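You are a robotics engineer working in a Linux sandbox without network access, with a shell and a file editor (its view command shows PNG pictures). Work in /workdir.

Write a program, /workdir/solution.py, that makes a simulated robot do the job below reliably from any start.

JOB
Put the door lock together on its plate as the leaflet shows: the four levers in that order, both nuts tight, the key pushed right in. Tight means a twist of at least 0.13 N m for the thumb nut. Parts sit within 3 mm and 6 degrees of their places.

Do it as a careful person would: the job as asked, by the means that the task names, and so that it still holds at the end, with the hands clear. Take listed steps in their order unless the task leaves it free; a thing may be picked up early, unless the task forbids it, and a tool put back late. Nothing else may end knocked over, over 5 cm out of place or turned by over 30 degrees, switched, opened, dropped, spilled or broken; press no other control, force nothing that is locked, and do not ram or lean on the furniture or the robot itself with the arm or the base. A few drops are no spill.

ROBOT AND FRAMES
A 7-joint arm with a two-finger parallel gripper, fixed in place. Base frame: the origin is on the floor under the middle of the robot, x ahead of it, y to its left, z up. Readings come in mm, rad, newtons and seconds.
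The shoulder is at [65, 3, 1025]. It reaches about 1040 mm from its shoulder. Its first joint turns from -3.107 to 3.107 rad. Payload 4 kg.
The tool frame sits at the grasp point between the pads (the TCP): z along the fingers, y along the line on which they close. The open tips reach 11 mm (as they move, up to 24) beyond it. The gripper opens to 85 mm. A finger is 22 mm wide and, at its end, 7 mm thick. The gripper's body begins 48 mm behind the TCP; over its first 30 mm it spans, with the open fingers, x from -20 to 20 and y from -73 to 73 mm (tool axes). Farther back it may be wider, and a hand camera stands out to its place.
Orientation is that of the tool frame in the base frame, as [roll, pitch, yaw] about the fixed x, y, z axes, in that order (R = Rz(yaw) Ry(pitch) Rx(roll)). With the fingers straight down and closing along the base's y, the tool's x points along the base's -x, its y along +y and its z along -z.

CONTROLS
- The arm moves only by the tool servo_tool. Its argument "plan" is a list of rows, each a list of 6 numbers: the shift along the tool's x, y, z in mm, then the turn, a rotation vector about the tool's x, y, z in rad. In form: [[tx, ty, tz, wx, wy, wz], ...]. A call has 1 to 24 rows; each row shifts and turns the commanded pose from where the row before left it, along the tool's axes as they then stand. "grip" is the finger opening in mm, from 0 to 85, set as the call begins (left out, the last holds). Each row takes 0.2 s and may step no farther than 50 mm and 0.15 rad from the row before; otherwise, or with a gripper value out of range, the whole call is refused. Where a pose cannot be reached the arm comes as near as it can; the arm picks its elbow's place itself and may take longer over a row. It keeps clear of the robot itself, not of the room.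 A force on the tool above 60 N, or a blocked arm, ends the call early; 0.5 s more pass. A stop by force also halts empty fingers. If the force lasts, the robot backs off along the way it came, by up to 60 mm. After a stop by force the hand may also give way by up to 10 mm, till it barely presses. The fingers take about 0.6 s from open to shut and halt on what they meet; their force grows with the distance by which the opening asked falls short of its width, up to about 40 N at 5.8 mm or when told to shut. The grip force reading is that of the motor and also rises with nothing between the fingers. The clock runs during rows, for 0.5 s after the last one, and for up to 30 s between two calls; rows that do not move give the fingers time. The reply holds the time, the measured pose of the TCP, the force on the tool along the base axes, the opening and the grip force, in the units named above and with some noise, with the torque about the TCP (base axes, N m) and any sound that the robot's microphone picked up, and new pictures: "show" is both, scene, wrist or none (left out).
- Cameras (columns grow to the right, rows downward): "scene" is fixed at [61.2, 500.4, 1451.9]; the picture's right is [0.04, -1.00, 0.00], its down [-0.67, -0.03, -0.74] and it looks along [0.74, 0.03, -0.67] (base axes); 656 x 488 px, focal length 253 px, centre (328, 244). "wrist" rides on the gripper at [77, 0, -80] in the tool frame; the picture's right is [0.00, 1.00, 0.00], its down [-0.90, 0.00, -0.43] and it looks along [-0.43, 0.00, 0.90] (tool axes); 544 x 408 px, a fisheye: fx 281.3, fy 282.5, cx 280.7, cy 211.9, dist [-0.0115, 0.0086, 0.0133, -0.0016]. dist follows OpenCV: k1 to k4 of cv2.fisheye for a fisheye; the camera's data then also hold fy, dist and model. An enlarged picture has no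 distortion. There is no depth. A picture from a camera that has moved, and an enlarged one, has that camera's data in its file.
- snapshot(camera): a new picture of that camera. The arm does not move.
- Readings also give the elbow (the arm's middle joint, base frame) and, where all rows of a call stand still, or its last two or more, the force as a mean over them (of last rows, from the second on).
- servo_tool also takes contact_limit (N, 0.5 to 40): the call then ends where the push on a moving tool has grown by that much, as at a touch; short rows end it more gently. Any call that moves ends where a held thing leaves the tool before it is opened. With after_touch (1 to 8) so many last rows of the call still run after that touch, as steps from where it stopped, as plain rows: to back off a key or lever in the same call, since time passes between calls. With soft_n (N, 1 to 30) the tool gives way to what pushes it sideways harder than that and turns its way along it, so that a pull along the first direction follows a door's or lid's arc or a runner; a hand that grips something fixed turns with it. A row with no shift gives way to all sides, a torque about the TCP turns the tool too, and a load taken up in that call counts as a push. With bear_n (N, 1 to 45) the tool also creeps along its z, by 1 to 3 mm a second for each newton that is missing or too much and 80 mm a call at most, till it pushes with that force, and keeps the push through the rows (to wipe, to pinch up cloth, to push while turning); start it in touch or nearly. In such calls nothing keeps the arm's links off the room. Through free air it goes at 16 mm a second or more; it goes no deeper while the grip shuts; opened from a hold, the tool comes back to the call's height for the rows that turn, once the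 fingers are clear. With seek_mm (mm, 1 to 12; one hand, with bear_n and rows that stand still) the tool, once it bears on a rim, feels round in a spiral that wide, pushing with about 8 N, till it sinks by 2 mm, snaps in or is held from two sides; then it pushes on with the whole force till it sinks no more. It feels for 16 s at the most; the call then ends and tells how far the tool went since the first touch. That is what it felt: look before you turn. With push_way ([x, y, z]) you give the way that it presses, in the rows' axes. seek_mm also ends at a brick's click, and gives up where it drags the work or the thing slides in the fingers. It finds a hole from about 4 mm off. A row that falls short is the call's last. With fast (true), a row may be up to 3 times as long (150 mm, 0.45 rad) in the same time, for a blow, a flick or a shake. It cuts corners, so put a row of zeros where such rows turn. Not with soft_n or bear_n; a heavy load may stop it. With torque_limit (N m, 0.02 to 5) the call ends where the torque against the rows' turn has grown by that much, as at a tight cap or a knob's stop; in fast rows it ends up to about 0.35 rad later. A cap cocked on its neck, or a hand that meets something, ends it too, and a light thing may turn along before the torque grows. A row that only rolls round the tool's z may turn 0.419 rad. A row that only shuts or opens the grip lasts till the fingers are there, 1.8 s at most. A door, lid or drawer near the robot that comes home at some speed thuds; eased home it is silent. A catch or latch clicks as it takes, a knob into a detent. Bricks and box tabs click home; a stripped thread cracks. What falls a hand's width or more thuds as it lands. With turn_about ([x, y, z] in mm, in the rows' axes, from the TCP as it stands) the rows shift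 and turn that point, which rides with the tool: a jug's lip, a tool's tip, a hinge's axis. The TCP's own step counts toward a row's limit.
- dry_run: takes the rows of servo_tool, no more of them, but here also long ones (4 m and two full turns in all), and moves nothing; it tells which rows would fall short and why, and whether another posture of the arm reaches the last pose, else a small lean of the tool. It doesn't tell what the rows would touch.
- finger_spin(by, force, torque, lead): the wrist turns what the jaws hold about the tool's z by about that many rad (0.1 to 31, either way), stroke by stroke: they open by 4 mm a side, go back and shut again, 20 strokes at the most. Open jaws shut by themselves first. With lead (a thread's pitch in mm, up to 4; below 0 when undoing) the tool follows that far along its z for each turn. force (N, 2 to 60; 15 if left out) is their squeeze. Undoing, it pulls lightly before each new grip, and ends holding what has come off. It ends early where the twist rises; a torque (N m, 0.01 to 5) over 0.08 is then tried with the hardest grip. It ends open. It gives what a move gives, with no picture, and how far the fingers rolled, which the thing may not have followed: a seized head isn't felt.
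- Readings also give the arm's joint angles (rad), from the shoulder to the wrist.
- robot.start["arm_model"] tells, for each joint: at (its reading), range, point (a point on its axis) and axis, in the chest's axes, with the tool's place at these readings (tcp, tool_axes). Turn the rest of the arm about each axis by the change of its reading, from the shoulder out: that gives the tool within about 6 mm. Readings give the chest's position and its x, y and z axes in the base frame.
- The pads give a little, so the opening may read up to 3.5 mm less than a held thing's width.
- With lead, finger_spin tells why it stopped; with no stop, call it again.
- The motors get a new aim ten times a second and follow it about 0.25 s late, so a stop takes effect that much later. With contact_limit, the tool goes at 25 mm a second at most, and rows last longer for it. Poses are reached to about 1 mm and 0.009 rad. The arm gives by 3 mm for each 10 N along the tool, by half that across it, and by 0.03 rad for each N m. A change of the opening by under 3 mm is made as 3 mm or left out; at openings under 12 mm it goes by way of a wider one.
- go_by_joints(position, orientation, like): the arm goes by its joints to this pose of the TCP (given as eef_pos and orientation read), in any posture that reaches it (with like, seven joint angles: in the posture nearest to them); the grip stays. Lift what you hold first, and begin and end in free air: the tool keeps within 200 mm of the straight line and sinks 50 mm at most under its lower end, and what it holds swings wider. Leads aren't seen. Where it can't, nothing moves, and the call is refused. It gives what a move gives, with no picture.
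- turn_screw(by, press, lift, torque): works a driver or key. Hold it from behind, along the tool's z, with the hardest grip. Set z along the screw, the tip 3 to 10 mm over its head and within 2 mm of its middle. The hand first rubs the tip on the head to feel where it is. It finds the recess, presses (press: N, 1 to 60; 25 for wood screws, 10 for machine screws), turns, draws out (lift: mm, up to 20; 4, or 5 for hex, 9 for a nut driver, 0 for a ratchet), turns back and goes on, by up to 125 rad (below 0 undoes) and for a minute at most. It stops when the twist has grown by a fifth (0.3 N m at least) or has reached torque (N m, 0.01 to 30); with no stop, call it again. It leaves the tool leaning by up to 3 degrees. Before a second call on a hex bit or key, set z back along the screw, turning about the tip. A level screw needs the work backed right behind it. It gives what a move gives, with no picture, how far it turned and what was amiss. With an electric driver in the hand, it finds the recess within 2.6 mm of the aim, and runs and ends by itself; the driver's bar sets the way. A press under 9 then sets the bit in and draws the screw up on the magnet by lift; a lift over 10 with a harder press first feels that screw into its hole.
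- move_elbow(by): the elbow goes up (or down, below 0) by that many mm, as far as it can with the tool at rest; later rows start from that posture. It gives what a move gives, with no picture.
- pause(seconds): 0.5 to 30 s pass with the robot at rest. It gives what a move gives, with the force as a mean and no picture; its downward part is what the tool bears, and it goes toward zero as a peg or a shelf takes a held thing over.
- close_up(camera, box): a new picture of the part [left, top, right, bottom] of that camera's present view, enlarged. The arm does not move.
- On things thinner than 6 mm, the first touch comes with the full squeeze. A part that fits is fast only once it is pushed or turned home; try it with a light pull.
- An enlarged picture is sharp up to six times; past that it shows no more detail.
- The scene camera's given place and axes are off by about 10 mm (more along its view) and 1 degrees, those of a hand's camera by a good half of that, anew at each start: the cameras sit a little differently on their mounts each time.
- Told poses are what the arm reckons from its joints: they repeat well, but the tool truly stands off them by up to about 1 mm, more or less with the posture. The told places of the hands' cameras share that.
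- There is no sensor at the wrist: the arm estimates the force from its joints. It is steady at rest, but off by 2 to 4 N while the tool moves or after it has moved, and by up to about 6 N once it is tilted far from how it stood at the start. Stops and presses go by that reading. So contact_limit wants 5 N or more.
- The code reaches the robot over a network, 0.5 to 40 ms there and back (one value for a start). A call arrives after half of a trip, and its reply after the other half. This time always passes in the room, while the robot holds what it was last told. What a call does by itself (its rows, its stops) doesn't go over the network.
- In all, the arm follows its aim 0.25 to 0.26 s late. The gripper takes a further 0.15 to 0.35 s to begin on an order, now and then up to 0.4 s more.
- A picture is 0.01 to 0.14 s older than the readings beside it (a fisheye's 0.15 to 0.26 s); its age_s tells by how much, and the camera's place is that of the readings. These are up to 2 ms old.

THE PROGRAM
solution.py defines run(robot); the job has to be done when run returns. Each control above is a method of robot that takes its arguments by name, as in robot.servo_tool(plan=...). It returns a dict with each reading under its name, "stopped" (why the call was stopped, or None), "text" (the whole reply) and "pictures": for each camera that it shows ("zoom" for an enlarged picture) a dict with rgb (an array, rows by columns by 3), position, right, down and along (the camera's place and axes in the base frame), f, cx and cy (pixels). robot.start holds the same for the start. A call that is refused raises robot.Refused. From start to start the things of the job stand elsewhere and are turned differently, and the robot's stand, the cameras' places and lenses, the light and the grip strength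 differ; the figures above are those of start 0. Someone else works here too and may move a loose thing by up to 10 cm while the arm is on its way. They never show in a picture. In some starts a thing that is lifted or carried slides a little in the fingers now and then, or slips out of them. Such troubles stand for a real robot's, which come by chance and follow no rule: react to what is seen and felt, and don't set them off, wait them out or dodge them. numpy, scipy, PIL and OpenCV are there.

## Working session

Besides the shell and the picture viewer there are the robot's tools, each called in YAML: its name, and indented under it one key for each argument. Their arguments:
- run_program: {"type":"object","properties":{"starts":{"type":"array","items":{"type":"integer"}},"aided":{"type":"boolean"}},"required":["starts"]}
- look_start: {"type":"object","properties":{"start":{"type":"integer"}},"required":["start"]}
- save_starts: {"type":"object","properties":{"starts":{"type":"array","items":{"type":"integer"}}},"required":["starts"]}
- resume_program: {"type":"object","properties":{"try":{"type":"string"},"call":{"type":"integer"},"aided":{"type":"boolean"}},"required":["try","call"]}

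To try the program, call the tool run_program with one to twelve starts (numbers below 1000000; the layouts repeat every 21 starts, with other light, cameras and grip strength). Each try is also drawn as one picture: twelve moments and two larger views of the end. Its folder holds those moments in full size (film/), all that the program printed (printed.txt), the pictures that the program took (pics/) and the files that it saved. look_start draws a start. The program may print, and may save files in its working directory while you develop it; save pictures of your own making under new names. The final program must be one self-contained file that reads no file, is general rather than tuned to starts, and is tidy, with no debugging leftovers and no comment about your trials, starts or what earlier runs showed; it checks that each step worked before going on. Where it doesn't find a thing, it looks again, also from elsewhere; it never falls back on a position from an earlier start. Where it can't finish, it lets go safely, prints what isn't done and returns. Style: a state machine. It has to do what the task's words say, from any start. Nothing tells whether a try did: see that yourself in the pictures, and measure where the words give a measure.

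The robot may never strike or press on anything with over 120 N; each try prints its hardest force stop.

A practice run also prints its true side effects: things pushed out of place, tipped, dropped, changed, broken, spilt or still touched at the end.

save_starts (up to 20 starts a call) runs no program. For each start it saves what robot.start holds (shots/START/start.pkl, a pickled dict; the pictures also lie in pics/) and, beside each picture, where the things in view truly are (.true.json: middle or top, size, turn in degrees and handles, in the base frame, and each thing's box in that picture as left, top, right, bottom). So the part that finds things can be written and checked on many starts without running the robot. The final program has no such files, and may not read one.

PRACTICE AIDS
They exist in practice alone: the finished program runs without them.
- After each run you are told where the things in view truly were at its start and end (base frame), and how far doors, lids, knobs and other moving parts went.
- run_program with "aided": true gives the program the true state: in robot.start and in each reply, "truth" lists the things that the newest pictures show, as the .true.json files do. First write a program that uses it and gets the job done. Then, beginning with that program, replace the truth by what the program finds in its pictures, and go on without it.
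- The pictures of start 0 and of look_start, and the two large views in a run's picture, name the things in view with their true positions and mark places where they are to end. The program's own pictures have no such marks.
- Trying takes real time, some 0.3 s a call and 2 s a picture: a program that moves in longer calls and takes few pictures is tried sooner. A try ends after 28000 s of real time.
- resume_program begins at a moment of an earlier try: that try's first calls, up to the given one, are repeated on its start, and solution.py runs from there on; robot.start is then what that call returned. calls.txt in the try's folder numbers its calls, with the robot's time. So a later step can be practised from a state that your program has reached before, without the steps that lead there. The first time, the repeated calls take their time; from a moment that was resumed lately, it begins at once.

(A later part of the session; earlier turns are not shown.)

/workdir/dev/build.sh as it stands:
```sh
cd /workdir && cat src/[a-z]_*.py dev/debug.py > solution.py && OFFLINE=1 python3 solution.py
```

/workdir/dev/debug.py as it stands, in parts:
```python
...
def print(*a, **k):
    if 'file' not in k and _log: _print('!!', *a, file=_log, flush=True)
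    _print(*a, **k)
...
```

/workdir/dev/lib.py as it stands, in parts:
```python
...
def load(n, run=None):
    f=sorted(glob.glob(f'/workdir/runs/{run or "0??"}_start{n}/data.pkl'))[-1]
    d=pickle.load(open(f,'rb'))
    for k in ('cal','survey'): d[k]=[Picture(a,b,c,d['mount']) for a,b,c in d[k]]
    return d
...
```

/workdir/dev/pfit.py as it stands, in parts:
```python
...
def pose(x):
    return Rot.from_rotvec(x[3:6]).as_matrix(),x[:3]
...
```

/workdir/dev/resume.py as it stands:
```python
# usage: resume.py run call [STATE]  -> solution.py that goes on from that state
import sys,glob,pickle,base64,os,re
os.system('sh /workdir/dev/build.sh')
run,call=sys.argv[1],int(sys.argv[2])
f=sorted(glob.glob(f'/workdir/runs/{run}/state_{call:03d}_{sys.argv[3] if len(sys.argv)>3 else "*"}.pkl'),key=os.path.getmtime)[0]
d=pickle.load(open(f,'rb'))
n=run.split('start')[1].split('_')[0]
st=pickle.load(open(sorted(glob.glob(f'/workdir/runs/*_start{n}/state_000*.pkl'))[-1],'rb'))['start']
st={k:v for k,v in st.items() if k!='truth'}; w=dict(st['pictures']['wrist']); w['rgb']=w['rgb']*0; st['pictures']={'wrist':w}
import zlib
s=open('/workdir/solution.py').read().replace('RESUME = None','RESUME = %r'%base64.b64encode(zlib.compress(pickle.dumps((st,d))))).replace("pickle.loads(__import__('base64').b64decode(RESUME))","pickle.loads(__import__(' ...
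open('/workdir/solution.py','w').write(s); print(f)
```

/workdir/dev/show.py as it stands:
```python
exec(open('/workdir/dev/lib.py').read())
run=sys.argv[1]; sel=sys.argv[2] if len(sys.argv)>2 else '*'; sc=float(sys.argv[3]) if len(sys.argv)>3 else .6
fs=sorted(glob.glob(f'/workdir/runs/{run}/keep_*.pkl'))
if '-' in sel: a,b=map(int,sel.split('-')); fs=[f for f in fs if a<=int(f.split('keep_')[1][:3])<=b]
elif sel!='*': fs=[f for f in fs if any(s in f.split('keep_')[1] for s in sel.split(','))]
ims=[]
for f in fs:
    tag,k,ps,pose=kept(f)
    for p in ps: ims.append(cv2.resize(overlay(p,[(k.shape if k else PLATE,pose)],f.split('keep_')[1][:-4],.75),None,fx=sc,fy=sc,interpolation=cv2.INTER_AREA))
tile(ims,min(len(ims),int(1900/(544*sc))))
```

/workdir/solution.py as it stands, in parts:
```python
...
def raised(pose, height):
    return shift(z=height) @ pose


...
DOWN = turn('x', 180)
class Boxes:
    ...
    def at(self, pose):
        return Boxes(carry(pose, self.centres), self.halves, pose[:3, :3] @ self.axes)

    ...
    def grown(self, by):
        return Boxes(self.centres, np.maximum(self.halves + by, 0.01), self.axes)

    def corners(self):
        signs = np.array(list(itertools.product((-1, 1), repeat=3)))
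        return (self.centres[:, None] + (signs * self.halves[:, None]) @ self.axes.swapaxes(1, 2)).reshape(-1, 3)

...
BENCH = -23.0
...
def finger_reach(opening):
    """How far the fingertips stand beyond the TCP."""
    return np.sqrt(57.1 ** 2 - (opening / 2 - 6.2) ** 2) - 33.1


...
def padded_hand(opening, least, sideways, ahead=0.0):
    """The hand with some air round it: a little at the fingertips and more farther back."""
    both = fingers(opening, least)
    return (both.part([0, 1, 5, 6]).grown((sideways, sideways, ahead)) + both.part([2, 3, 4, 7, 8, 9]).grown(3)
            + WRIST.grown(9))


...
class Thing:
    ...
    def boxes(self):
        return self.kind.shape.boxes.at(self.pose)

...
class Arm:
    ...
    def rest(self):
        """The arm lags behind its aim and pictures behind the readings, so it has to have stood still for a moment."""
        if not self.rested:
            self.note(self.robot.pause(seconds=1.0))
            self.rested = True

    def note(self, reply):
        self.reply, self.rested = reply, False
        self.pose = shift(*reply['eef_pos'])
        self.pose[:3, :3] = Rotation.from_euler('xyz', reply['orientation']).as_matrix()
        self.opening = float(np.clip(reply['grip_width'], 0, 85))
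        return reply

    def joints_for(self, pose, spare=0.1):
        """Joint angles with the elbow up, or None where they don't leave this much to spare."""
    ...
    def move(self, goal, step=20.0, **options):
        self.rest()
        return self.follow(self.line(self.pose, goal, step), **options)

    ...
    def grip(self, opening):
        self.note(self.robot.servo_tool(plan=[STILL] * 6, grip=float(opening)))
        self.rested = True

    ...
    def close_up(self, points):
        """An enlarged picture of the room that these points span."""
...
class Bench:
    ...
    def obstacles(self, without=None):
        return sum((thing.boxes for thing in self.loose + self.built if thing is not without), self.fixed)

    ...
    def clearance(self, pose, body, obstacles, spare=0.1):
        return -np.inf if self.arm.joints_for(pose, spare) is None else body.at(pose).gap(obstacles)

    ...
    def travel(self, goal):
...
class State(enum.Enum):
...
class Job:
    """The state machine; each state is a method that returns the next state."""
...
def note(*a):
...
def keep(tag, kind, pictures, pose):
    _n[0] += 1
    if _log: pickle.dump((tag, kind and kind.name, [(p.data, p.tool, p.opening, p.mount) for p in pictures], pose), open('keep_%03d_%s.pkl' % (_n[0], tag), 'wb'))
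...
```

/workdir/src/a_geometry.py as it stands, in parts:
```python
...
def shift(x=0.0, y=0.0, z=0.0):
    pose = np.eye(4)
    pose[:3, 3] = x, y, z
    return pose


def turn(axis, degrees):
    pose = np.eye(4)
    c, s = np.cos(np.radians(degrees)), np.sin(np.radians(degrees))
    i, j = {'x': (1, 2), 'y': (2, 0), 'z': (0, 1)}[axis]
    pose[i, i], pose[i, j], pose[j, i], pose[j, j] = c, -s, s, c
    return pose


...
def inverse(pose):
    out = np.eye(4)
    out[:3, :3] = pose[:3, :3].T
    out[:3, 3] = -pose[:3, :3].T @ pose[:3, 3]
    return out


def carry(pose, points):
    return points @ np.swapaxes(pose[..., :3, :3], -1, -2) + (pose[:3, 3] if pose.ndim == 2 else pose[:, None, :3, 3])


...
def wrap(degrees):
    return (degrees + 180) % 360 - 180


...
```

```bash
cd /workdir && cat runs/024_start4/log.txt | tail -30; ls runs/024_start4; python3 - <<'E'
import json,glob
f=sorted(glob.glob('/workdir/shots/0/pics/*.true.json'))
d=json.load(open(f[0])); print(d.keys()); 
for t in d['things']: print({k:v for k,v in t.items() if k!='box'})
E
```

```text
== LOCATE copper lever t=269 call 156 cpu 0
  stopped: servo_tool stopped in row 23: the force on the tool changed by as much as was asked; the commanded pose now lies on the row's line, as far along as the tool got
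touch 0 0.0 0 True -0.02 1.2 | -0.02 4.5 0.0 bench 740.36
  stopped: servo_tool stopped in row 12: the force on the tool changed by as much as was asked; the commanded pose now lies on the row's line, as far along as the tool got
touch 25 25.2 0 True 7.58 -0.6 | 7.88 5.0 25.2 bench 740.36
  stopped: servo_tool stopped in row 20: the force on the tool changed by as much as was asked; the commanded pose now lies on the row's line, as far along as the tool got
touch 50 50.0 0 True 1.63 2.1 | 1.53 4.9 50.0 bench 740.36
  stopped: servo_tool stopped in row 21: the force on the tool changed by as much as was asked; the commanded pose now lies on the row's line, as far along as the tool got
touch 75 75.2 0 True 1.52 1.2 | 1.12 3.2 75.2 bench 740.36
  stopped: servo_tool stopped in row 21: the force on the tool changed by as much as was asked; the commanded pose now lies on the row's line, as far along as the tool got
touch 85 85.0 0 True 1.48 1.0 | 1.18 3.3 85.0 bench 740.36
  stopped: servo_tool stopped in row 14: the force on the tool changed by as much as was asked; the commanded pose now lies on the row's line, as far along as the tool got
touch 25 25.2 20 True 7.67 0.8 | 7.47 3.7 25.2 bench 740.36
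25 45 there is no free way
25 -30 there is no free way
  stopped: servo_tool stopped in row 23: the force on the tool changed by as much as was asked; the commanded pose now lies on the row's line, as far along as the tool got
touch 75 76.0 30 True 0.62 1.2 | 0.42 6.0 76.0 bench 740.36
75 55 there is no free way
calls.txt
film
film.png
log.txt
pics
printed.txt
solution.py
state_156_LOCATE.pkl
dict_keys(['time_s', 'things'])
{'name': 'lock bolt', 'centre': [299.0, 403.0, 746.0], 'size': [121.0, 21.0, 13.0], 'yaw': 16.0, 'tilt': 0, 'foot_top_z': [740.0, 753.0]}
{'name': 'brass lever', 'centre': [377.0, 548.0, 749.0], 'size': [75.0, 23.0, 3.0], 'yaw': -45.0, 'tilt': 0, 'foot_top_z': [748.0, 751.0]}
{'name': 'blued lever', 'centre': [276.0, 453.0, 749.0], 'size': [75.0, 26.0, 3.0], 'yaw': -50.0, 'tilt': 0, 'foot_top_z': [748.0, 751.0]}
{'name': 'copper lever', 'centre': [448.0, 591.0, 749.0], 'size': [75.0, 25.0, 3.0], 'yaw': -49.0, 'tilt': 9, 'foot_top_z': [742.0, 757.0]}
{'name': 'black lever', 'centre': [343.0, 510.0, 749.0], 'size': [75.0, 24.0, 3.0], 'yaw': -41.0, 'tilt': 0, 'foot_top_z': [748.0, 751.0]}
{'name': 'spacer sleeve', 'centre': [338.0, 341.0, 751.0], 'size': [14.0, 14.0, 22.0], 'yaw': 68.0, 'tilt': 0, 'foot_top_z': [740.0, 762.0]}
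{'name': 'spacer sleeve', 'centre': [434.0, 316.0, 753.0], 'size': [14.0, 14.0, 22.0], 'yaw': -1.0, 'tilt': 0, 'foot_top_z': [742.0, 764.0]}
{'name': 'lock cover', 'centre': [678.0, 290.0, 752.0], 'size': [114.0, 58.0, 25.0], 'yaw': -131.0, 'tilt': 0, 'foot_top_z': [740.0, 765.0]}
{'name': 'door key', 'centre': [628.0, 168.0, 775.0], 'size': [26.0, 15.0, 67.0], 'yaw': -45.0, 'tilt': 0, 'foot_top_z': [742.0, 809.0]}
{'name': 'thumb nut', 'centre': [431.0, 243.0, 748.0], 'size': [19.0, 19.0, 16.0], 'yaw': 147.0, 'tilt': 0, 'foot_top_z': [740.0, 756.0]}
{'name': 'thumb nut', 'centre': [544.0, 201.0, 748.0], 'size': [19.0, 19.0, 16.0], 'yaw': 33.0, 'tilt': 0, 'foot_top_z': [740.0, 756.0]}
{'name': 'green drawer', 'centre': [733.0, 108.0, 784.0], 'size': [106.0, 40.0, 89.0], 'yaw': -45.0, 'tilt': 0, 'foot_top_z': [740.0, 829.0]}
```

```bash
cd /workdir && cat > dev/t_tab.py <<'E'
exec(open('/workdir/dev/lib.py').read())
rows={}
for n in range(20):
    T={}
    for f in glob.glob(f'/workdir/shots/{n}/pics/*.true.json'):
        for t in json.load(open(f))['things']: T[(t['name'],tuple(t['centre']))]=t
    T=list(T.values())
    key=[t for t in T if t['name']=='door key']
    if not key: print(n,'no key'); continue
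    key=key[0]; yaw=key['yaw']
    lock=shift(*key['centre'][:2],763.3)@turn('z',yaw)@shift(-265,85)
    s=f'{n:2d} lock {lock[:2,3].round(0)} {yaw:4.0f} '
    for nm in ('brass','blued','copper','black','bolt'):
        c=[t for t in T if nm in t['name'] and ('lever' in t['name'] or nm=='bolt')]
        if not c: s+=f'| {nm[:3]} ?'.ljust(30); continue
        t=c[0]; p=carry(inverse(lock),np.array(t['centre']))
        s+=f"| {nm[:3]} {p[0]:4.0f},{p[1]:4.0f} y{wrap(t['yaw']-yaw):+4.0f} t{t['tilt']:2d} z{t['foot_top_z'][0]-740:.0f}".ljust(30)
    print(s)
E
python3 dev/t_tab.py
```

```text
 0 lock [501. 415.]  -45 | bra -181,   6 y  +0 t 0 z8  | blu -185,-132 y  -5 t 0 z8  | cop -161,  87 y  -4 t 9 z2  | bla -178, -45 y  +4 t 0 z8  | bol -134,-151 y +61 t 0 z0  
 1 lock [501. 486.]  -45 | bra -183, -12 y  +6 t 0 z8  | blu -180,-116 y  +0 t 0 z8  | cop -134,  78 y -25 t 8 z0  | bla -182, -62 y  +8 t 0 z8  | bol -151,-156 y-178 t 0 z0  
 2 lock [430. 556.]  -45 | bra -161, -14 y  +1 t 9 z2  | blu -168,-142 y  -8 t24 z-2 | cop -175,  80 y  -6 t 0 z8  | bla -178, -68 y  -4 t 0 z8  | bol  -42,-120 y +49 t12 z0  
 3 lock [571. 415.]  -45 | bra -182,  -2 y  -3 t 0 z8  | blu -144,-120 y  +3 t10 z0  | cop -178,  47 y  +0 t 0 z8  | bla -180, -54 y  +0 t 0 z8  | bol -103,   4 y -92 t 0 z0  
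 4 lock [501. 415.]  -45 | bra -183,  21 y  -4 t 0 z8  | blu -137,-103 y  -6 t 9 z0  | cop -193,  92 y  -8 t28 z0  | bla -145, -47 y  +7 t10 z0  | bol   66,-116 y -63 t 0 z0  
 5 lock [ 415. -501.] -135 | bra -181,   6 y  +0 t 0 z8  | blu -127,-148 y  -4 t16 z-1 | cop -176,  73 y  -6 t 0 z8  | bla -163, -72 y  +3 t 8 z2  | bol -241, -33 y +81 t 0 z0  
 6 lock [359. 486.]  -45 | bra -195,   5 y  +1 t 0 z8  | blu -156,-163 y -31 t 2 z0  | cop -188,  97 y  +0 t27 z0  | bla -180, -49 y  +3 t 0 z8  | bol  -19,-100 y +16 t 6 z0  
 7 lock [465. 521.]  -45 | bra -179,   3 y  +8 t 0 z8  | blu -176,-125 y +14 t 0 z8  | cop -187,  95 y +13 t 9 z0  | bla -198, -62 y  +4 t 9 z2  | bol  170,  25 y +80 t 0 z0  
 8 lock [571. 415.]  -45 | bra -164,  10 y  -2 t 0 z8  | blu -155,-149 y +22 t20 z-2 | cop -159,  84 y -14 t 0 z8  | bla -197, -54 y  -1 t 8 z2  | bol   48,-125 y -54 t10 z0  
 9 lock [430. 556.]  -45 | bra -178,  -4 y  +6 t 0 z8  | blu -200,-115 y  -4 t 9 z2  | cop -176,  88 y -14 t 0 z8  | bla -180, -54 y  +0 t 0 z8  | bol -101,-139 y +41 t 0 z0  
10 lock [501. 415.]  -45 | bra -181,   6 y  +0 t 0 z8  | blu -185,-159 y -30 t10 z-1 | cop -200,  82 y  +9 t 0 z8  | bla -161, -45 y  -1 t 9 z2  | bol   90,-136 y +92 t 0 z0  
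11 lock [501. 415.]  -45 | bra -179,  20 y  +0 t 0 z8  | blu -181,-115 y  +0 t 0 z8  | cop -143,  92 y  +4 t10 z0  | bla -164, -52 y  +5 t 0 z8  | bol  -65,-134 y-163 t 5 z0  
12 lock [501. 415.]  -45 | bra -180,   3 y  +4 t 0 z8  | blu -179,-113 y  -3 t 0 z8  | cop -180,  97 y  -6 t22 z0  | bla -185, -57 y  -2 t 0 z8  | bol -161,-160 y +14 t 0 z0  
13 lock [465. 380.]  -45 | bra -184,  13 y  -3 t 0 z8  | blu -135,-116 y  +5 t 9 z0  | cop -142, 100 y  +7 t26 z0  | bla -181, -60 y  +0 t 0 z8  | bol -119,-188 y+167 t 0 z0  
14 lock [536. 450.]  -45 | bra -160,  -4 y  +0 t 9 z2  | blu -132,-144 y  -7 t 8 z0  | cop -133,  80 y +10 t 8 z0  | bla -197, -51 y  -5 t 0 z8  | bol   -9,-144 y +32 t 0 z8  
15 lock [698.  40.]  -90 | bra -181,   6 y  +0 t 0 z8  | blu -140,-125 y  +2 t 9 z0  | cop -136,  75 y +12 t 9 z0  | bla -199, -45 y  -3 t 9 z2  | bol -112, -22 y+107 t 0 z0  
16 lock [501. 415.]  -45 | bra -183, -15 y  +2 t 0 z8  | blu -161,-139 y  -1 t 9 z2  | cop -164,  62 y  -1 t 0 z8  | bla -161, -69 y  -1 t 9 z2  | bol   31,-131 y-119 t11 z0  
17 lock [465. 380.]  -45 | bra -178,  22 y  +3 t 0 z8  | blu -175,-143 y  +8 t24 z-1 | cop -195,  75 y  +0 t 0 z8  | bla -176, -45 y  +1 t 0 z8  | bol  -47,-134 y-160 t 7 z0  
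18 lock [465. 380.]  -45 | bra -180,   6 y  +0 t 0 z8  | blu -180,-115 y  +0 t 0 z8  | cop -176,  92 y  -5 t35 z0  | bla -178, -58 y  -6 t 0 z8  | bol -174,-179 y+159 t 0 z0  
19 lock [465. 521.]  -45 | bra -164,  15 y  +1 t 0 z8  | blu -178,-103 y  -3 t 0 z8  | cop -131,  95 y  -6 t28 z0  | bla -180, -46 y  -2 t 0 z8  | bol -139,-187 y -21 t 0 z0  
```

View /workdir/dev/t1.png

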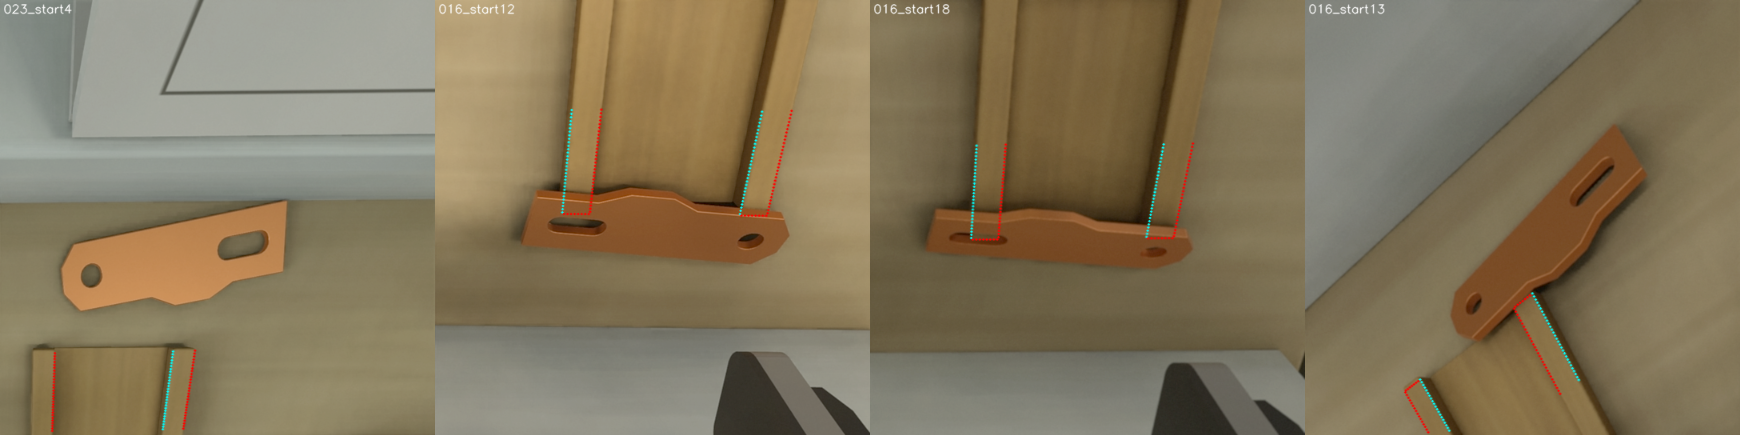

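```bash
cd /workdir && python3 dev/resume.py 023_start4 156 LOCATE && cat dev/x_touch.py && cat >> solution.py <<'E'

_chk = Job.check
def _c(self):
    s = _chk(self)
    return State.DONE if len(self.bench.built) >= 4 else s
Job.check = _c
E
```

```text
/workdir/runs/023_start4/state_156_LOCATE.pkl

def locate_(self):
    arm, bench = self.arm, self.bench
    spot = bench.lock @ shift(60, -110, BENCH)
    for opening, tilt in ((0, 0), (25, 0), (50, 0), (75, 0), (85, 0), (25, 20), (25, 45), (25, -30), (75, 30), (75, 55)):
        arm.grip(opening)
        rot = turn('z', 90) @ turn('y', tilt) @ DOWN
        low = carry(rot, np.array([[11, 0, finger_reach(arm.opening)], [-11, 0, finger_reach(arm.opening)]]))[:, 2].min()
        goal = spot @ shift(z=-low) @ rot
        try:
            bench.travel(raised(goal, 12))
        except Trouble as t:
            note(opening, tilt, t); continue
        f0 = arm.reply['contact_force'][2]
        st = arm.move(raised(goal, -8), 0.7, contact_limit=6)
        z1, f1 = arm.pose[2, 3] - goal[2, 3], arm.reply['contact_force'][2] - f0
        arm.move(raised(arm.pose, -2))
        note('touch', opening, arm.opening, tilt, st, z1, f1, '|', arm.pose[2, 3] - goal[2, 3], arm.reply['contact_force'][2] - f0, arm.opening, 'bench', spot[2, 3])
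        arm.move(raised(arm.pose, 25))
    return State.DONE
Job.locate = locate_
```

resume_program:
  try: "023_start4"
  call: 156
  aided: true

```text
start 4: the program ran to its end; ended at 442 s after 100 calls; force stops 0; side effects: none; picture: runs/025_start4/film.png
truly, at the start (base frame, mm): lock bolt middle [465.0, 287.0, 746.0], turned -108.0 degrees; brass lever middle [386.0, 560.0, 749.0], turned -49.0 degrees; blued lever middle [331.0, 439.0, 747.0], turned -51.0 degrees; copper lever middle [429.0, 617.0, 750.0], turned -53.0 degrees; black lever middle [365.0, 485.0, 748.0], turned -38.0 degrees; spacer sleeve middle [365.0, 290.0, 751.0], turned 30.0 degrees; spacer sleeve middle [543.0, 507.0, 751.0], turned -108.0 degrees; lock cover middle [649.0, 319.0, 752.0], turned 46.0 degrees; door key middle [628.0, 168.0, 775.0], turned -45.0 degrees; thumb nut middle [529.0, 173.0, 748.0], turned 141.0 degrees; thumb nut middle [529.0, 108.0, 748.0], turned -108.0 degrees; green drawer middle [733.0, 108.0, 784.0], turned -45.0 degrees; teal drawer middle [811.0, 186.0, 784.0], turned -45.0 degrees; leaflet middle [638.0, 553.0, 995.0], turned -45.0 degrees
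truly, at the end (base frame, mm): lock bolt middle [520.0, 416.0, 769.0], turned -45.0 degrees; brass lever middle [506.0, 429.0, 768.0], turned -45.0 degrees; blued lever middle [504.0, 429.0, 771.0], turned -45.0 degrees; copper lever middle [461.0, 622.0, 741.0], turned -35.0 degrees; black lever middle [365.0, 485.0, 748.0], turned -38.0 degrees; spacer sleeve middle [365.0, 290.0, 751.0], turned 30.0 degrees; spacer sleeve middle [543.0, 507.0, 751.0], turned -108.0 degrees; lock cover middle [649.0, 319.0, 752.0], turned 46.0 degrees; door key middle [628.0, 168.0, 775.0], turned -45.0 degrees; thumb nut middle [529.0, 173.0, 748.0], turned 141.0 degrees; thumb nut middle [529.0, 108.0, 748.0], turned -108.0 degrees
pick: the copper lever is not in the fingers
pick: the copper lever cannot be reached
pick: the copper lever cannot be reached
pick: the copper lever cannot be reached
pick: the copper lever cannot be reached
pick: the copper lever cannot be reached
pick: the copper lever cannot be reached
pick: the copper lever cannot be reached
pick: the copper lever cannot be reached
pick: the copper lever cannot be reached
Not done: copper lever, black lever, left sleeve, right sleeve, cover, left nut, right nut, key
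```

```bash
cd /workdir && head -40 runs/025_start4/log.txt | cut -c1-220; python3 dev/show.py 025_start4 1-8 0.7
```

```text
== LOCATE copper lever t=269 call 156 cpu 1
measure copper lever 1.07 [-220.2   94.1  -17.5  -28.8   -4.2   -7.6] [(0.3, 0.05), (-0.3, 0.5)] T:ok d=[-0.7 -0.7  0.2] tilt=29/28 yaw+0
examine black lever 1.01 [-172.4  -51.6  -12.     3.7    8.6    7.9] T:ok d=[-1.  -0.8  0.7] tilt=9/10 yaw+0
== PICK copper lever t=278 call 163 cpu 2
grasp 28.11 [ 27.5  -9.   14.8 180.   60.  -90. ] 75 83
last look 0.94 [-0.32  0.41  0.27  0.    0.   -0.  ]
at grasp [-0.46  0.1  -0.13  0.01 -0.   -0.  ] [0.5, 0.2, -0.6]
gripped 66.4 0.0 [0.9, 0.4, -0.1]
!! pick: the copper lever is not in the fingers
== RECOVER copper lever t=306 call 175 cpu 2
examine copper lever 0.68 [-201.1  112.8  -24.    -0.4   -1.     9.5] T:ok d=[-0.4 -1.2  0.3] tilt=1/0 yaw+0
== LOCATE copper lever t=320 call 183 cpu 2
measure copper lever 1.08 [-201.3  112.3  -23.4   -0.2   -0.     9.7] [(0.3, 0.05), (-0.3, 0.5)] T:ok d=[-0.8 -1.5  0.5] tilt=0/0 yaw+0
== PICK copper lever t=327 call 188 cpu 3
!! pick: the copper lever cannot be reached
== RECOVER copper lever t=327 call 188 cpu 3
== LOCATE copper lever t=334 call 191 cpu 4
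measure copper lever 1.06 [-201.   112.4  -23.4   -0.2   -0.     9.6] [(0.3, 0.05), (-0.3, 0.5)] T:ok d=[-0.6 -1.6  0.5] tilt=0/0 yaw+0
== PICK copper lever t=340 call 196 cpu 4
!! pick: the copper lever cannot be reached
== RECOVER copper lever t=340 call 196 cpu 5
== LOCATE copper lever t=347 call 199 cpu 5
measure copper lever 1.03 [-201.1  112.1  -23.3   -0.2    0.1    9.7] [(0.3, 0.05), (-0.3, 0.5)] T:ok d=[-0.8 -1.7  0.5] tilt=0/0 yaw+0
== PICK copper lever t=353 call 204 cpu 6
!! pick: the copper lever cannot be reached
== RECOVER copper lever t=353 call 204 cpu 6
== LOCATE copper lever t=360 call 207 cpu 6
measure copper lever 1.05 [-201.2  112.1  -23.    -0.2   -0.     9.6] [(0.3, 0.05), (-0.3, 0.5)] T:ok d=[-1.  -1.7  0.8] tilt=0/0 yaw+0
== PICK copper lever t=366 call 212 cpu 7
!! pick: the copper lever cannot be reached
== RECOVER copper lever t=366 call 212 cpu 7
== LOCATE copper lever t=373 call 215 cpu 7
measure copper lever 1.05 [-201.2  112.2  -23.5   -0.2   -0.1    9.6] [(0.3, 0.05), (-0.3, 0.5)] T:ok d=[-0.8 -1.6  0.5] tilt=0/0 yaw+0
== PICK copper lever t=379 call 220 cpu 8
!! pick: the copper lever cannot be reached
== RECOVER copper lever t=379 call 220 cpu 8
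== LOCATE copper lever t=386 call 223 cpu 9
measure copper lever 1.06 [-201.1  112.2  -23.2   -0.1   -0.     9.6] [(0.3, 0.05), (-0.3, 0.5)] T:ok d=[-0.8 -1.6  0.6] tilt=0/0 yaw+0
== PICK copper lever t=392 call 228 cpu 10
!! pick: the copper lever cannot be reached
```

View /workdir/dev/t1.png

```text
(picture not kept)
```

```bash
cd /workdir && cat > dev/x_drag.py <<'E'

def pick_(self):
    arm, bench, part = self.arm, self.bench, self.part
    arm.grip(0)
    rot = turn('z', -90) @ turn('y', 0) @ DOWN
    for lean in (20, 25, 30, 35, 40, 45):
        rot = turn('x', lean) @ turn('z', -90) @ DOWN
        corner = carry(rot, np.array([[11, 0, finger_reach(0)], [-11, 0, finger_reach(0)]]))
        corner = corner[corner[:, 2].argmin()]
        goal = bench.lock @ shift(*(np.array([-205, 85.5, BENCH + 11]) - corner)) @ rot
        c = bench.clearance(raised(goal, 25), padded_hand(0, 0, 1), bench.obstacles(part))
        note('lean', lean, c, rot[:3, 0], rot[:3, 2])
        if c > 0: break
    bench.travel(raised(goal, 25))
    note('above', arm.reply['contact_force'])
    keep('above', part.kind, [arm.close_up(part.boxes.grown(10).corners())], part.pose)
    st = arm.move(raised(goal, -4), 1, contact_limit=6)
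    arm.rest()
    note('pressed', st, arm.pose[2, 3] - goal[2, 3], arm.reply['contact_force'])
    keep('pressed', part.kind, [arm.close_up(part.boxes.grown(10).corners())], part.pose)
    way = bench.lock[:3, 1]
    end = shift(*(-55 * way)) @ raised(arm.pose, -0.5)
    st = arm.move(end, 3, contact_limit=15)
    arm.rest()
    note('dragged', st, (inverse(bench.lock) @ arm.pose)[:3, 3] + corner, arm.reply['contact_force'])
    keep('dragged', part.kind, [arm.close_up(part.boxes.at(shift(*(-55 * way))).grown(20).corners())], shift(*(-55 * way)) @ part.pose)
    arm.move(raised(arm.pose, 25), 3)
    keep('lifted', part.kind, [arm.close_up(part.boxes.at(shift(*(-55 * way))).grown(20).corners())], shift(*(-55 * way)) @ part.pose)
    return State.DONE
Job.pick = pick_
E
python3 dev/resume.py 023_start4 156 LOCATE && cat dev/x_drag.py >> solution.py
```

```text
/workdir/runs/023_start4/state_156_LOCATE.pkl
```

resume_program:
  try: "023_start4"
  call: 156
  aided: true

```text
start 4: the program ran to its end; ended at 307 s after 20 calls; force stops 0; side effects: none; picture: runs/026_start4/film.png
truly, at the start (base frame, mm): lock bolt middle [465.0, 287.0, 746.0], turned -108.0 degrees; brass lever middle [386.0, 560.0, 749.0], turned -49.0 degrees; blued lever middle [331.0, 439.0, 747.0], turned -51.0 degrees; copper lever middle [429.0, 617.0, 750.0], turned -53.0 degrees; black lever middle [365.0, 485.0, 748.0], turned -38.0 degrees; spacer sleeve middle [365.0, 290.0, 751.0], turned 30.0 degrees; spacer sleeve middle [543.0, 507.0, 751.0], turned -108.0 degrees; lock cover middle [649.0, 319.0, 752.0], turned 46.0 degrees; door key middle [628.0, 168.0, 775.0], turned -45.0 degrees; thumb nut middle [529.0, 173.0, 748.0], turned 141.0 degrees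; thumb nut middle [529.0, 108.0, 748.0], turned -108.0 degrees; green drawer middle [733.0, 108.0, 784.0], turned -45.0 degrees; teal drawer middle [811.0, 186.0, 784.0], turned -45.0 degrees; leaflet middle [638.0, 553.0, 995.0], turned -45.0 degrees
truly, at the end (base frame, mm): lock bolt middle [520.0, 416.0, 769.0], turned -45.0 degrees; brass lever middle [506.0, 429.0, 768.0], turned -45.0 degrees; blued lever middle [504.0, 429.0, 771.0], turned -45.0 degrees; copper lever middle [461.0, 622.0, 741.0], turned -36.0 degrees; black lever middle [365.0, 485.0, 748.0], turned -38.0 degrees; spacer sleeve middle [365.0, 290.0, 751.0], turned 30.0 degrees; spacer sleeve middle [543.0, 507.0, 751.0], turned -108.0 degrees; lock cover middle [649.0, 319.0, 752.0], turned 46.0 degrees; door key middle [628.0, 168.0, 775.0], turned -45.0 degrees; thumb nut middle [529.0, 173.0, 748.0], turned 141.0 degrees; thumb nut middle [529.0, 108.0, 748.0], turned -108.0 degrees; name plate middle [210.0, 695.0, 750.0], turned -45.0 degrees; leaflet middle [638.0, 553.0, 995.0], turned -45.0 degrees
```

```bash
cd /workdir && cat runs/026_start4/log.txt | cut -c1-220; cat runs/026_start4/calls.txt | tail -22 | cut -c1-200; python3 dev/show.py 026_start4 1-8 0.7
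```

```text
== LOCATE copper lever t=269 call 156 cpu 1
measure copper lever 1.06 [-220.2   94.1  -17.5  -28.8   -4.3   -7.7] [(0.3, 0.05), (-0.3, 0.5)] T:ok d=[-0.7 -0.7  0.1] tilt=29/28 yaw+0
examine black lever 1.01 [-172.6  -51.9  -12.9    2.9    7.     8.3] T:ok d=[-1.1 -0.8  0.5] tilt=7/10 yaw+1
== PICK copper lever t=278 call 163 cpu 2
lean 20 15.85 [ 0.   -0.94 -0.34] [-0.    0.34 -0.94]
above [0.6, -0.9, 0.2]
pressed False -2.05 [1.0, -1.1, 0.4]
dragged False [-205.22   31.1   -14.05] [1.3, 0.5, -0.1]
155 269.1 s servo_tool
156 269.1 s close_up
157 270.6 s pause
158 274.4 s servo_tool
159 274.4 s close_up
160 277.6 s servo_tool
161 277.6 s close_up
162 278.2 s snapshot
163 278.4 s close_up
164 281.0 s servo_tool
165 286.4 s servo_tool
166 289.3 s servo_tool
167 289.3 s close_up
168 294.6 s servo_tool
169 296.1 s servo_tool
170 297.6 s pause
171 297.7 s close_up
172 302.0 s servo_tool
173 303.5 s pause
174 303.5 s close_up
175 307.1 s servo_tool
176 307.1 s close_up
```

View /workdir/dev/t1.png

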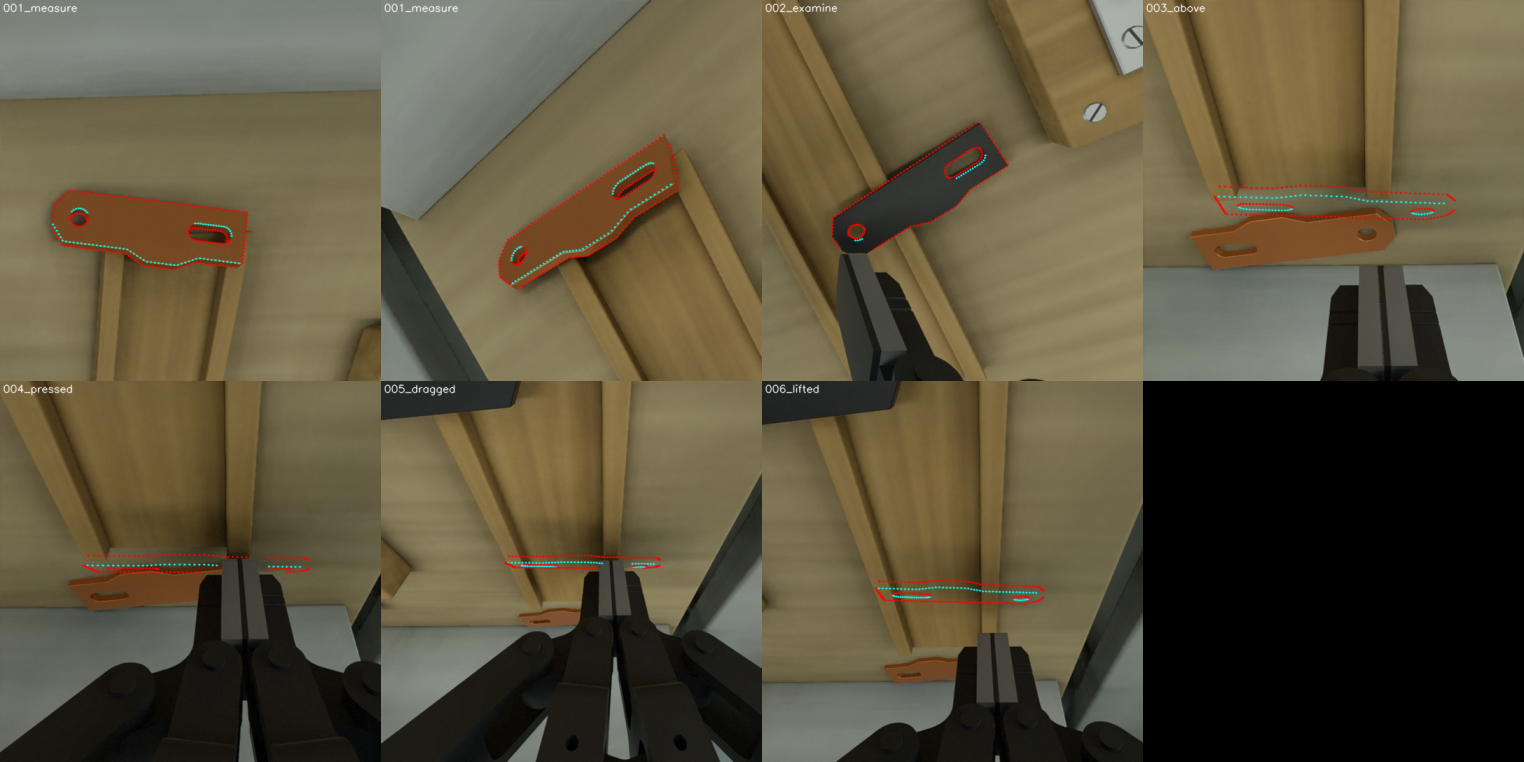

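```bash
cd /workdir && cat > dev/x_drag.py <<'E'

def pick_(self):
    arm, bench, part = self.arm, self.bench, self.part
    arm.grip(0)
    spot = carry(part.pose, np.array([27.5, -5, 3]))
    for lean in (20, 25, 30, 35, 40, 45, 50):
        rot = bench.lock.copy(); rot[:3, 3] = 0
        rot = rot @ turn('x', lean) @ turn('z', -90) @ DOWN
        corner = carry(rot, np.array([[11, 0, finger_reach(0)], [-11, 0, finger_reach(0)]]))
        corner = corner[corner[:, 2].argmin()]
        goal = shift(*(spot - corner)) @ rot
        c = min(bench.clearance(raised(goal, h), padded_hand(0, 0, 1), bench.obstacles(part)) for h in (0, 15))
        note('lean', lean, c, arm.joints_for(goal))
        if c > 0: break
    bench.travel(raised(goal, 15))
    note('above', arm.reply['contact_force'])
    keep('above', part.kind, [arm.close_up(part.boxes.grown(10).corners())], part.pose)
    st = arm.move(raised(goal, -5), 1, contact_limit=6)
    arm.rest()
    note('pressed', st, arm.pose[2, 3] - goal[2, 3], arm.reply['contact_force'])
    for way in ((10, -6, 0), (90, -6, 0), (30, -30, 0)):
        move = shift(*(bench.lock[:3, :3] @ way))
        goal = move @ goal
        st = arm.move(raised(goal, -2.5), 4)
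        arm.rest()
        part.pose = move @ part.pose
        note('dragged', st, arm.pose[:3, 3] - goal[:3, 3], arm.reply['contact_force'])
        keep('dragged', part.kind, [arm.close_up(part.boxes.grown(20).corners())], part.pose)
    arm.move(raised(arm.pose, 25), 3)
    keep('lifted', part.kind, [arm.close_up(part.boxes.grown(20).corners())], part.pose)
    return State.DONE
Job.pick = pick_
E
python3 dev/resume.py 025_start4 183 LOCATE && cat dev/x_drag.py >> solution.py
```

```text
/workdir/runs/025_start4/state_183_LOCATE.pkl
```

resume_program:
  try: "025_start4"
  call: 183
  aided: true

```text
start 4: the program ran to its end; ended at 364 s after 21 calls; force stops 0; side effects: none; picture: runs/027_start4/film.png
truly, at the start (base frame, mm): lock bolt middle [465.0, 287.0, 746.0], turned -108.0 degrees; brass lever middle [386.0, 560.0, 749.0], turned -49.0 degrees; blued lever middle [331.0, 439.0, 747.0], turned -51.0 degrees; copper lever middle [429.0, 617.0, 750.0], turned -53.0 degrees; black lever middle [365.0, 485.0, 748.0], turned -38.0 degrees; spacer sleeve middle [365.0, 290.0, 751.0], turned 30.0 degrees; spacer sleeve middle [543.0, 507.0, 751.0], turned -108.0 degrees; lock cover middle [649.0, 319.0, 752.0], turned 46.0 degrees; door key middle [628.0, 168.0, 775.0], turned -45.0 degrees; thumb nut middle [529.0, 173.0, 748.0], turned 141.0 degrees; thumb nut middle [529.0, 108.0, 748.0], turned -108.0 degrees; green drawer middle [733.0, 108.0, 784.0], turned -45.0 degrees; teal drawer middle [811.0, 186.0, 784.0], turned -45.0 degrees; leaflet middle [638.0, 553.0, 995.0], turned -45.0 degrees
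truly, at the end (base frame, mm): lock bolt middle [520.0, 416.0, 769.0], turned -45.0 degrees; brass lever middle [506.0, 429.0, 768.0], turned -45.0 degrees; blued lever middle [504.0, 429.0, 771.0], turned -45.0 degrees; copper lever middle [523.0, 504.0, 741.0], turned -33.0 degrees; black lever middle [365.0, 485.0, 748.0], turned -38.0 degrees; spacer sleeve middle [365.0, 290.0, 751.0], turned 30.0 degrees; spacer sleeve middle [541.0, 474.0, 751.0], turned -126.0 degrees; lock cover middle [649.0, 319.0, 752.0], turned 46.0 degrees; door key middle [628.0, 168.0, 775.0], turned -45.0 degrees; thumb nut middle [529.0, 173.0, 748.0], turned 141.0 degrees; thumb nut middle [529.0, 108.0, 748.0], turned -108.0 degrees; leaflet middle [638.0, 553.0, 995.0], turned -45.0 degrees; teal drawer middle [811.0, 186.0, 784.0], turned -45.0 degrees; green drawer middle [733.0, 108.0, 784.0], turned -45.0 degrees
```

```bash
cd /workdir && cat runs/027_start4/log.txt | cut -c1-220; python3 dev/show.py 027_start4 1-8 0.6
```

```text
== LOCATE copper lever t=320 call 183 cpu 1
measure copper lever 1.06 [-201.   112.6  -23.2   -0.2    0.     9.6] [(0.3, 0.05), (-0.3, 0.5)] T:ok d=[-0.4 -1.4  0.7] tilt=0/0 yaw+0
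== PICK copper lever t=328 call 189 cpu 1
lean 20 -19.44 [1.03 1.07 0.   1.06 0.14 0.67 2.8 ]
lean 25 -8.46 [1.04 1.03 0.   1.2  0.23 0.5  2.7 ]
lean 30 1.77 [1.06 1.   0.   1.33 0.42 0.34 2.51]
above [1.3, -0.3, -0.2]
  stopped: servo_tool stopped in row 21: the force on the tool changed by as much as was asked; the commanded pose now lies on the row's line, as far along as the tool got
pressed True 0.15 [0.5, 1.1, -0.3]
dragged False [-0.5   2.   -0.15] [0.1, 1.0, 2.2]
dragged False [ 0.05  0.01 -0.25] [-0.7, 0.8, 3.9]
dragged False [-0.35  0.94 -0.35] [-0.1, 2.8, 6.1]
```

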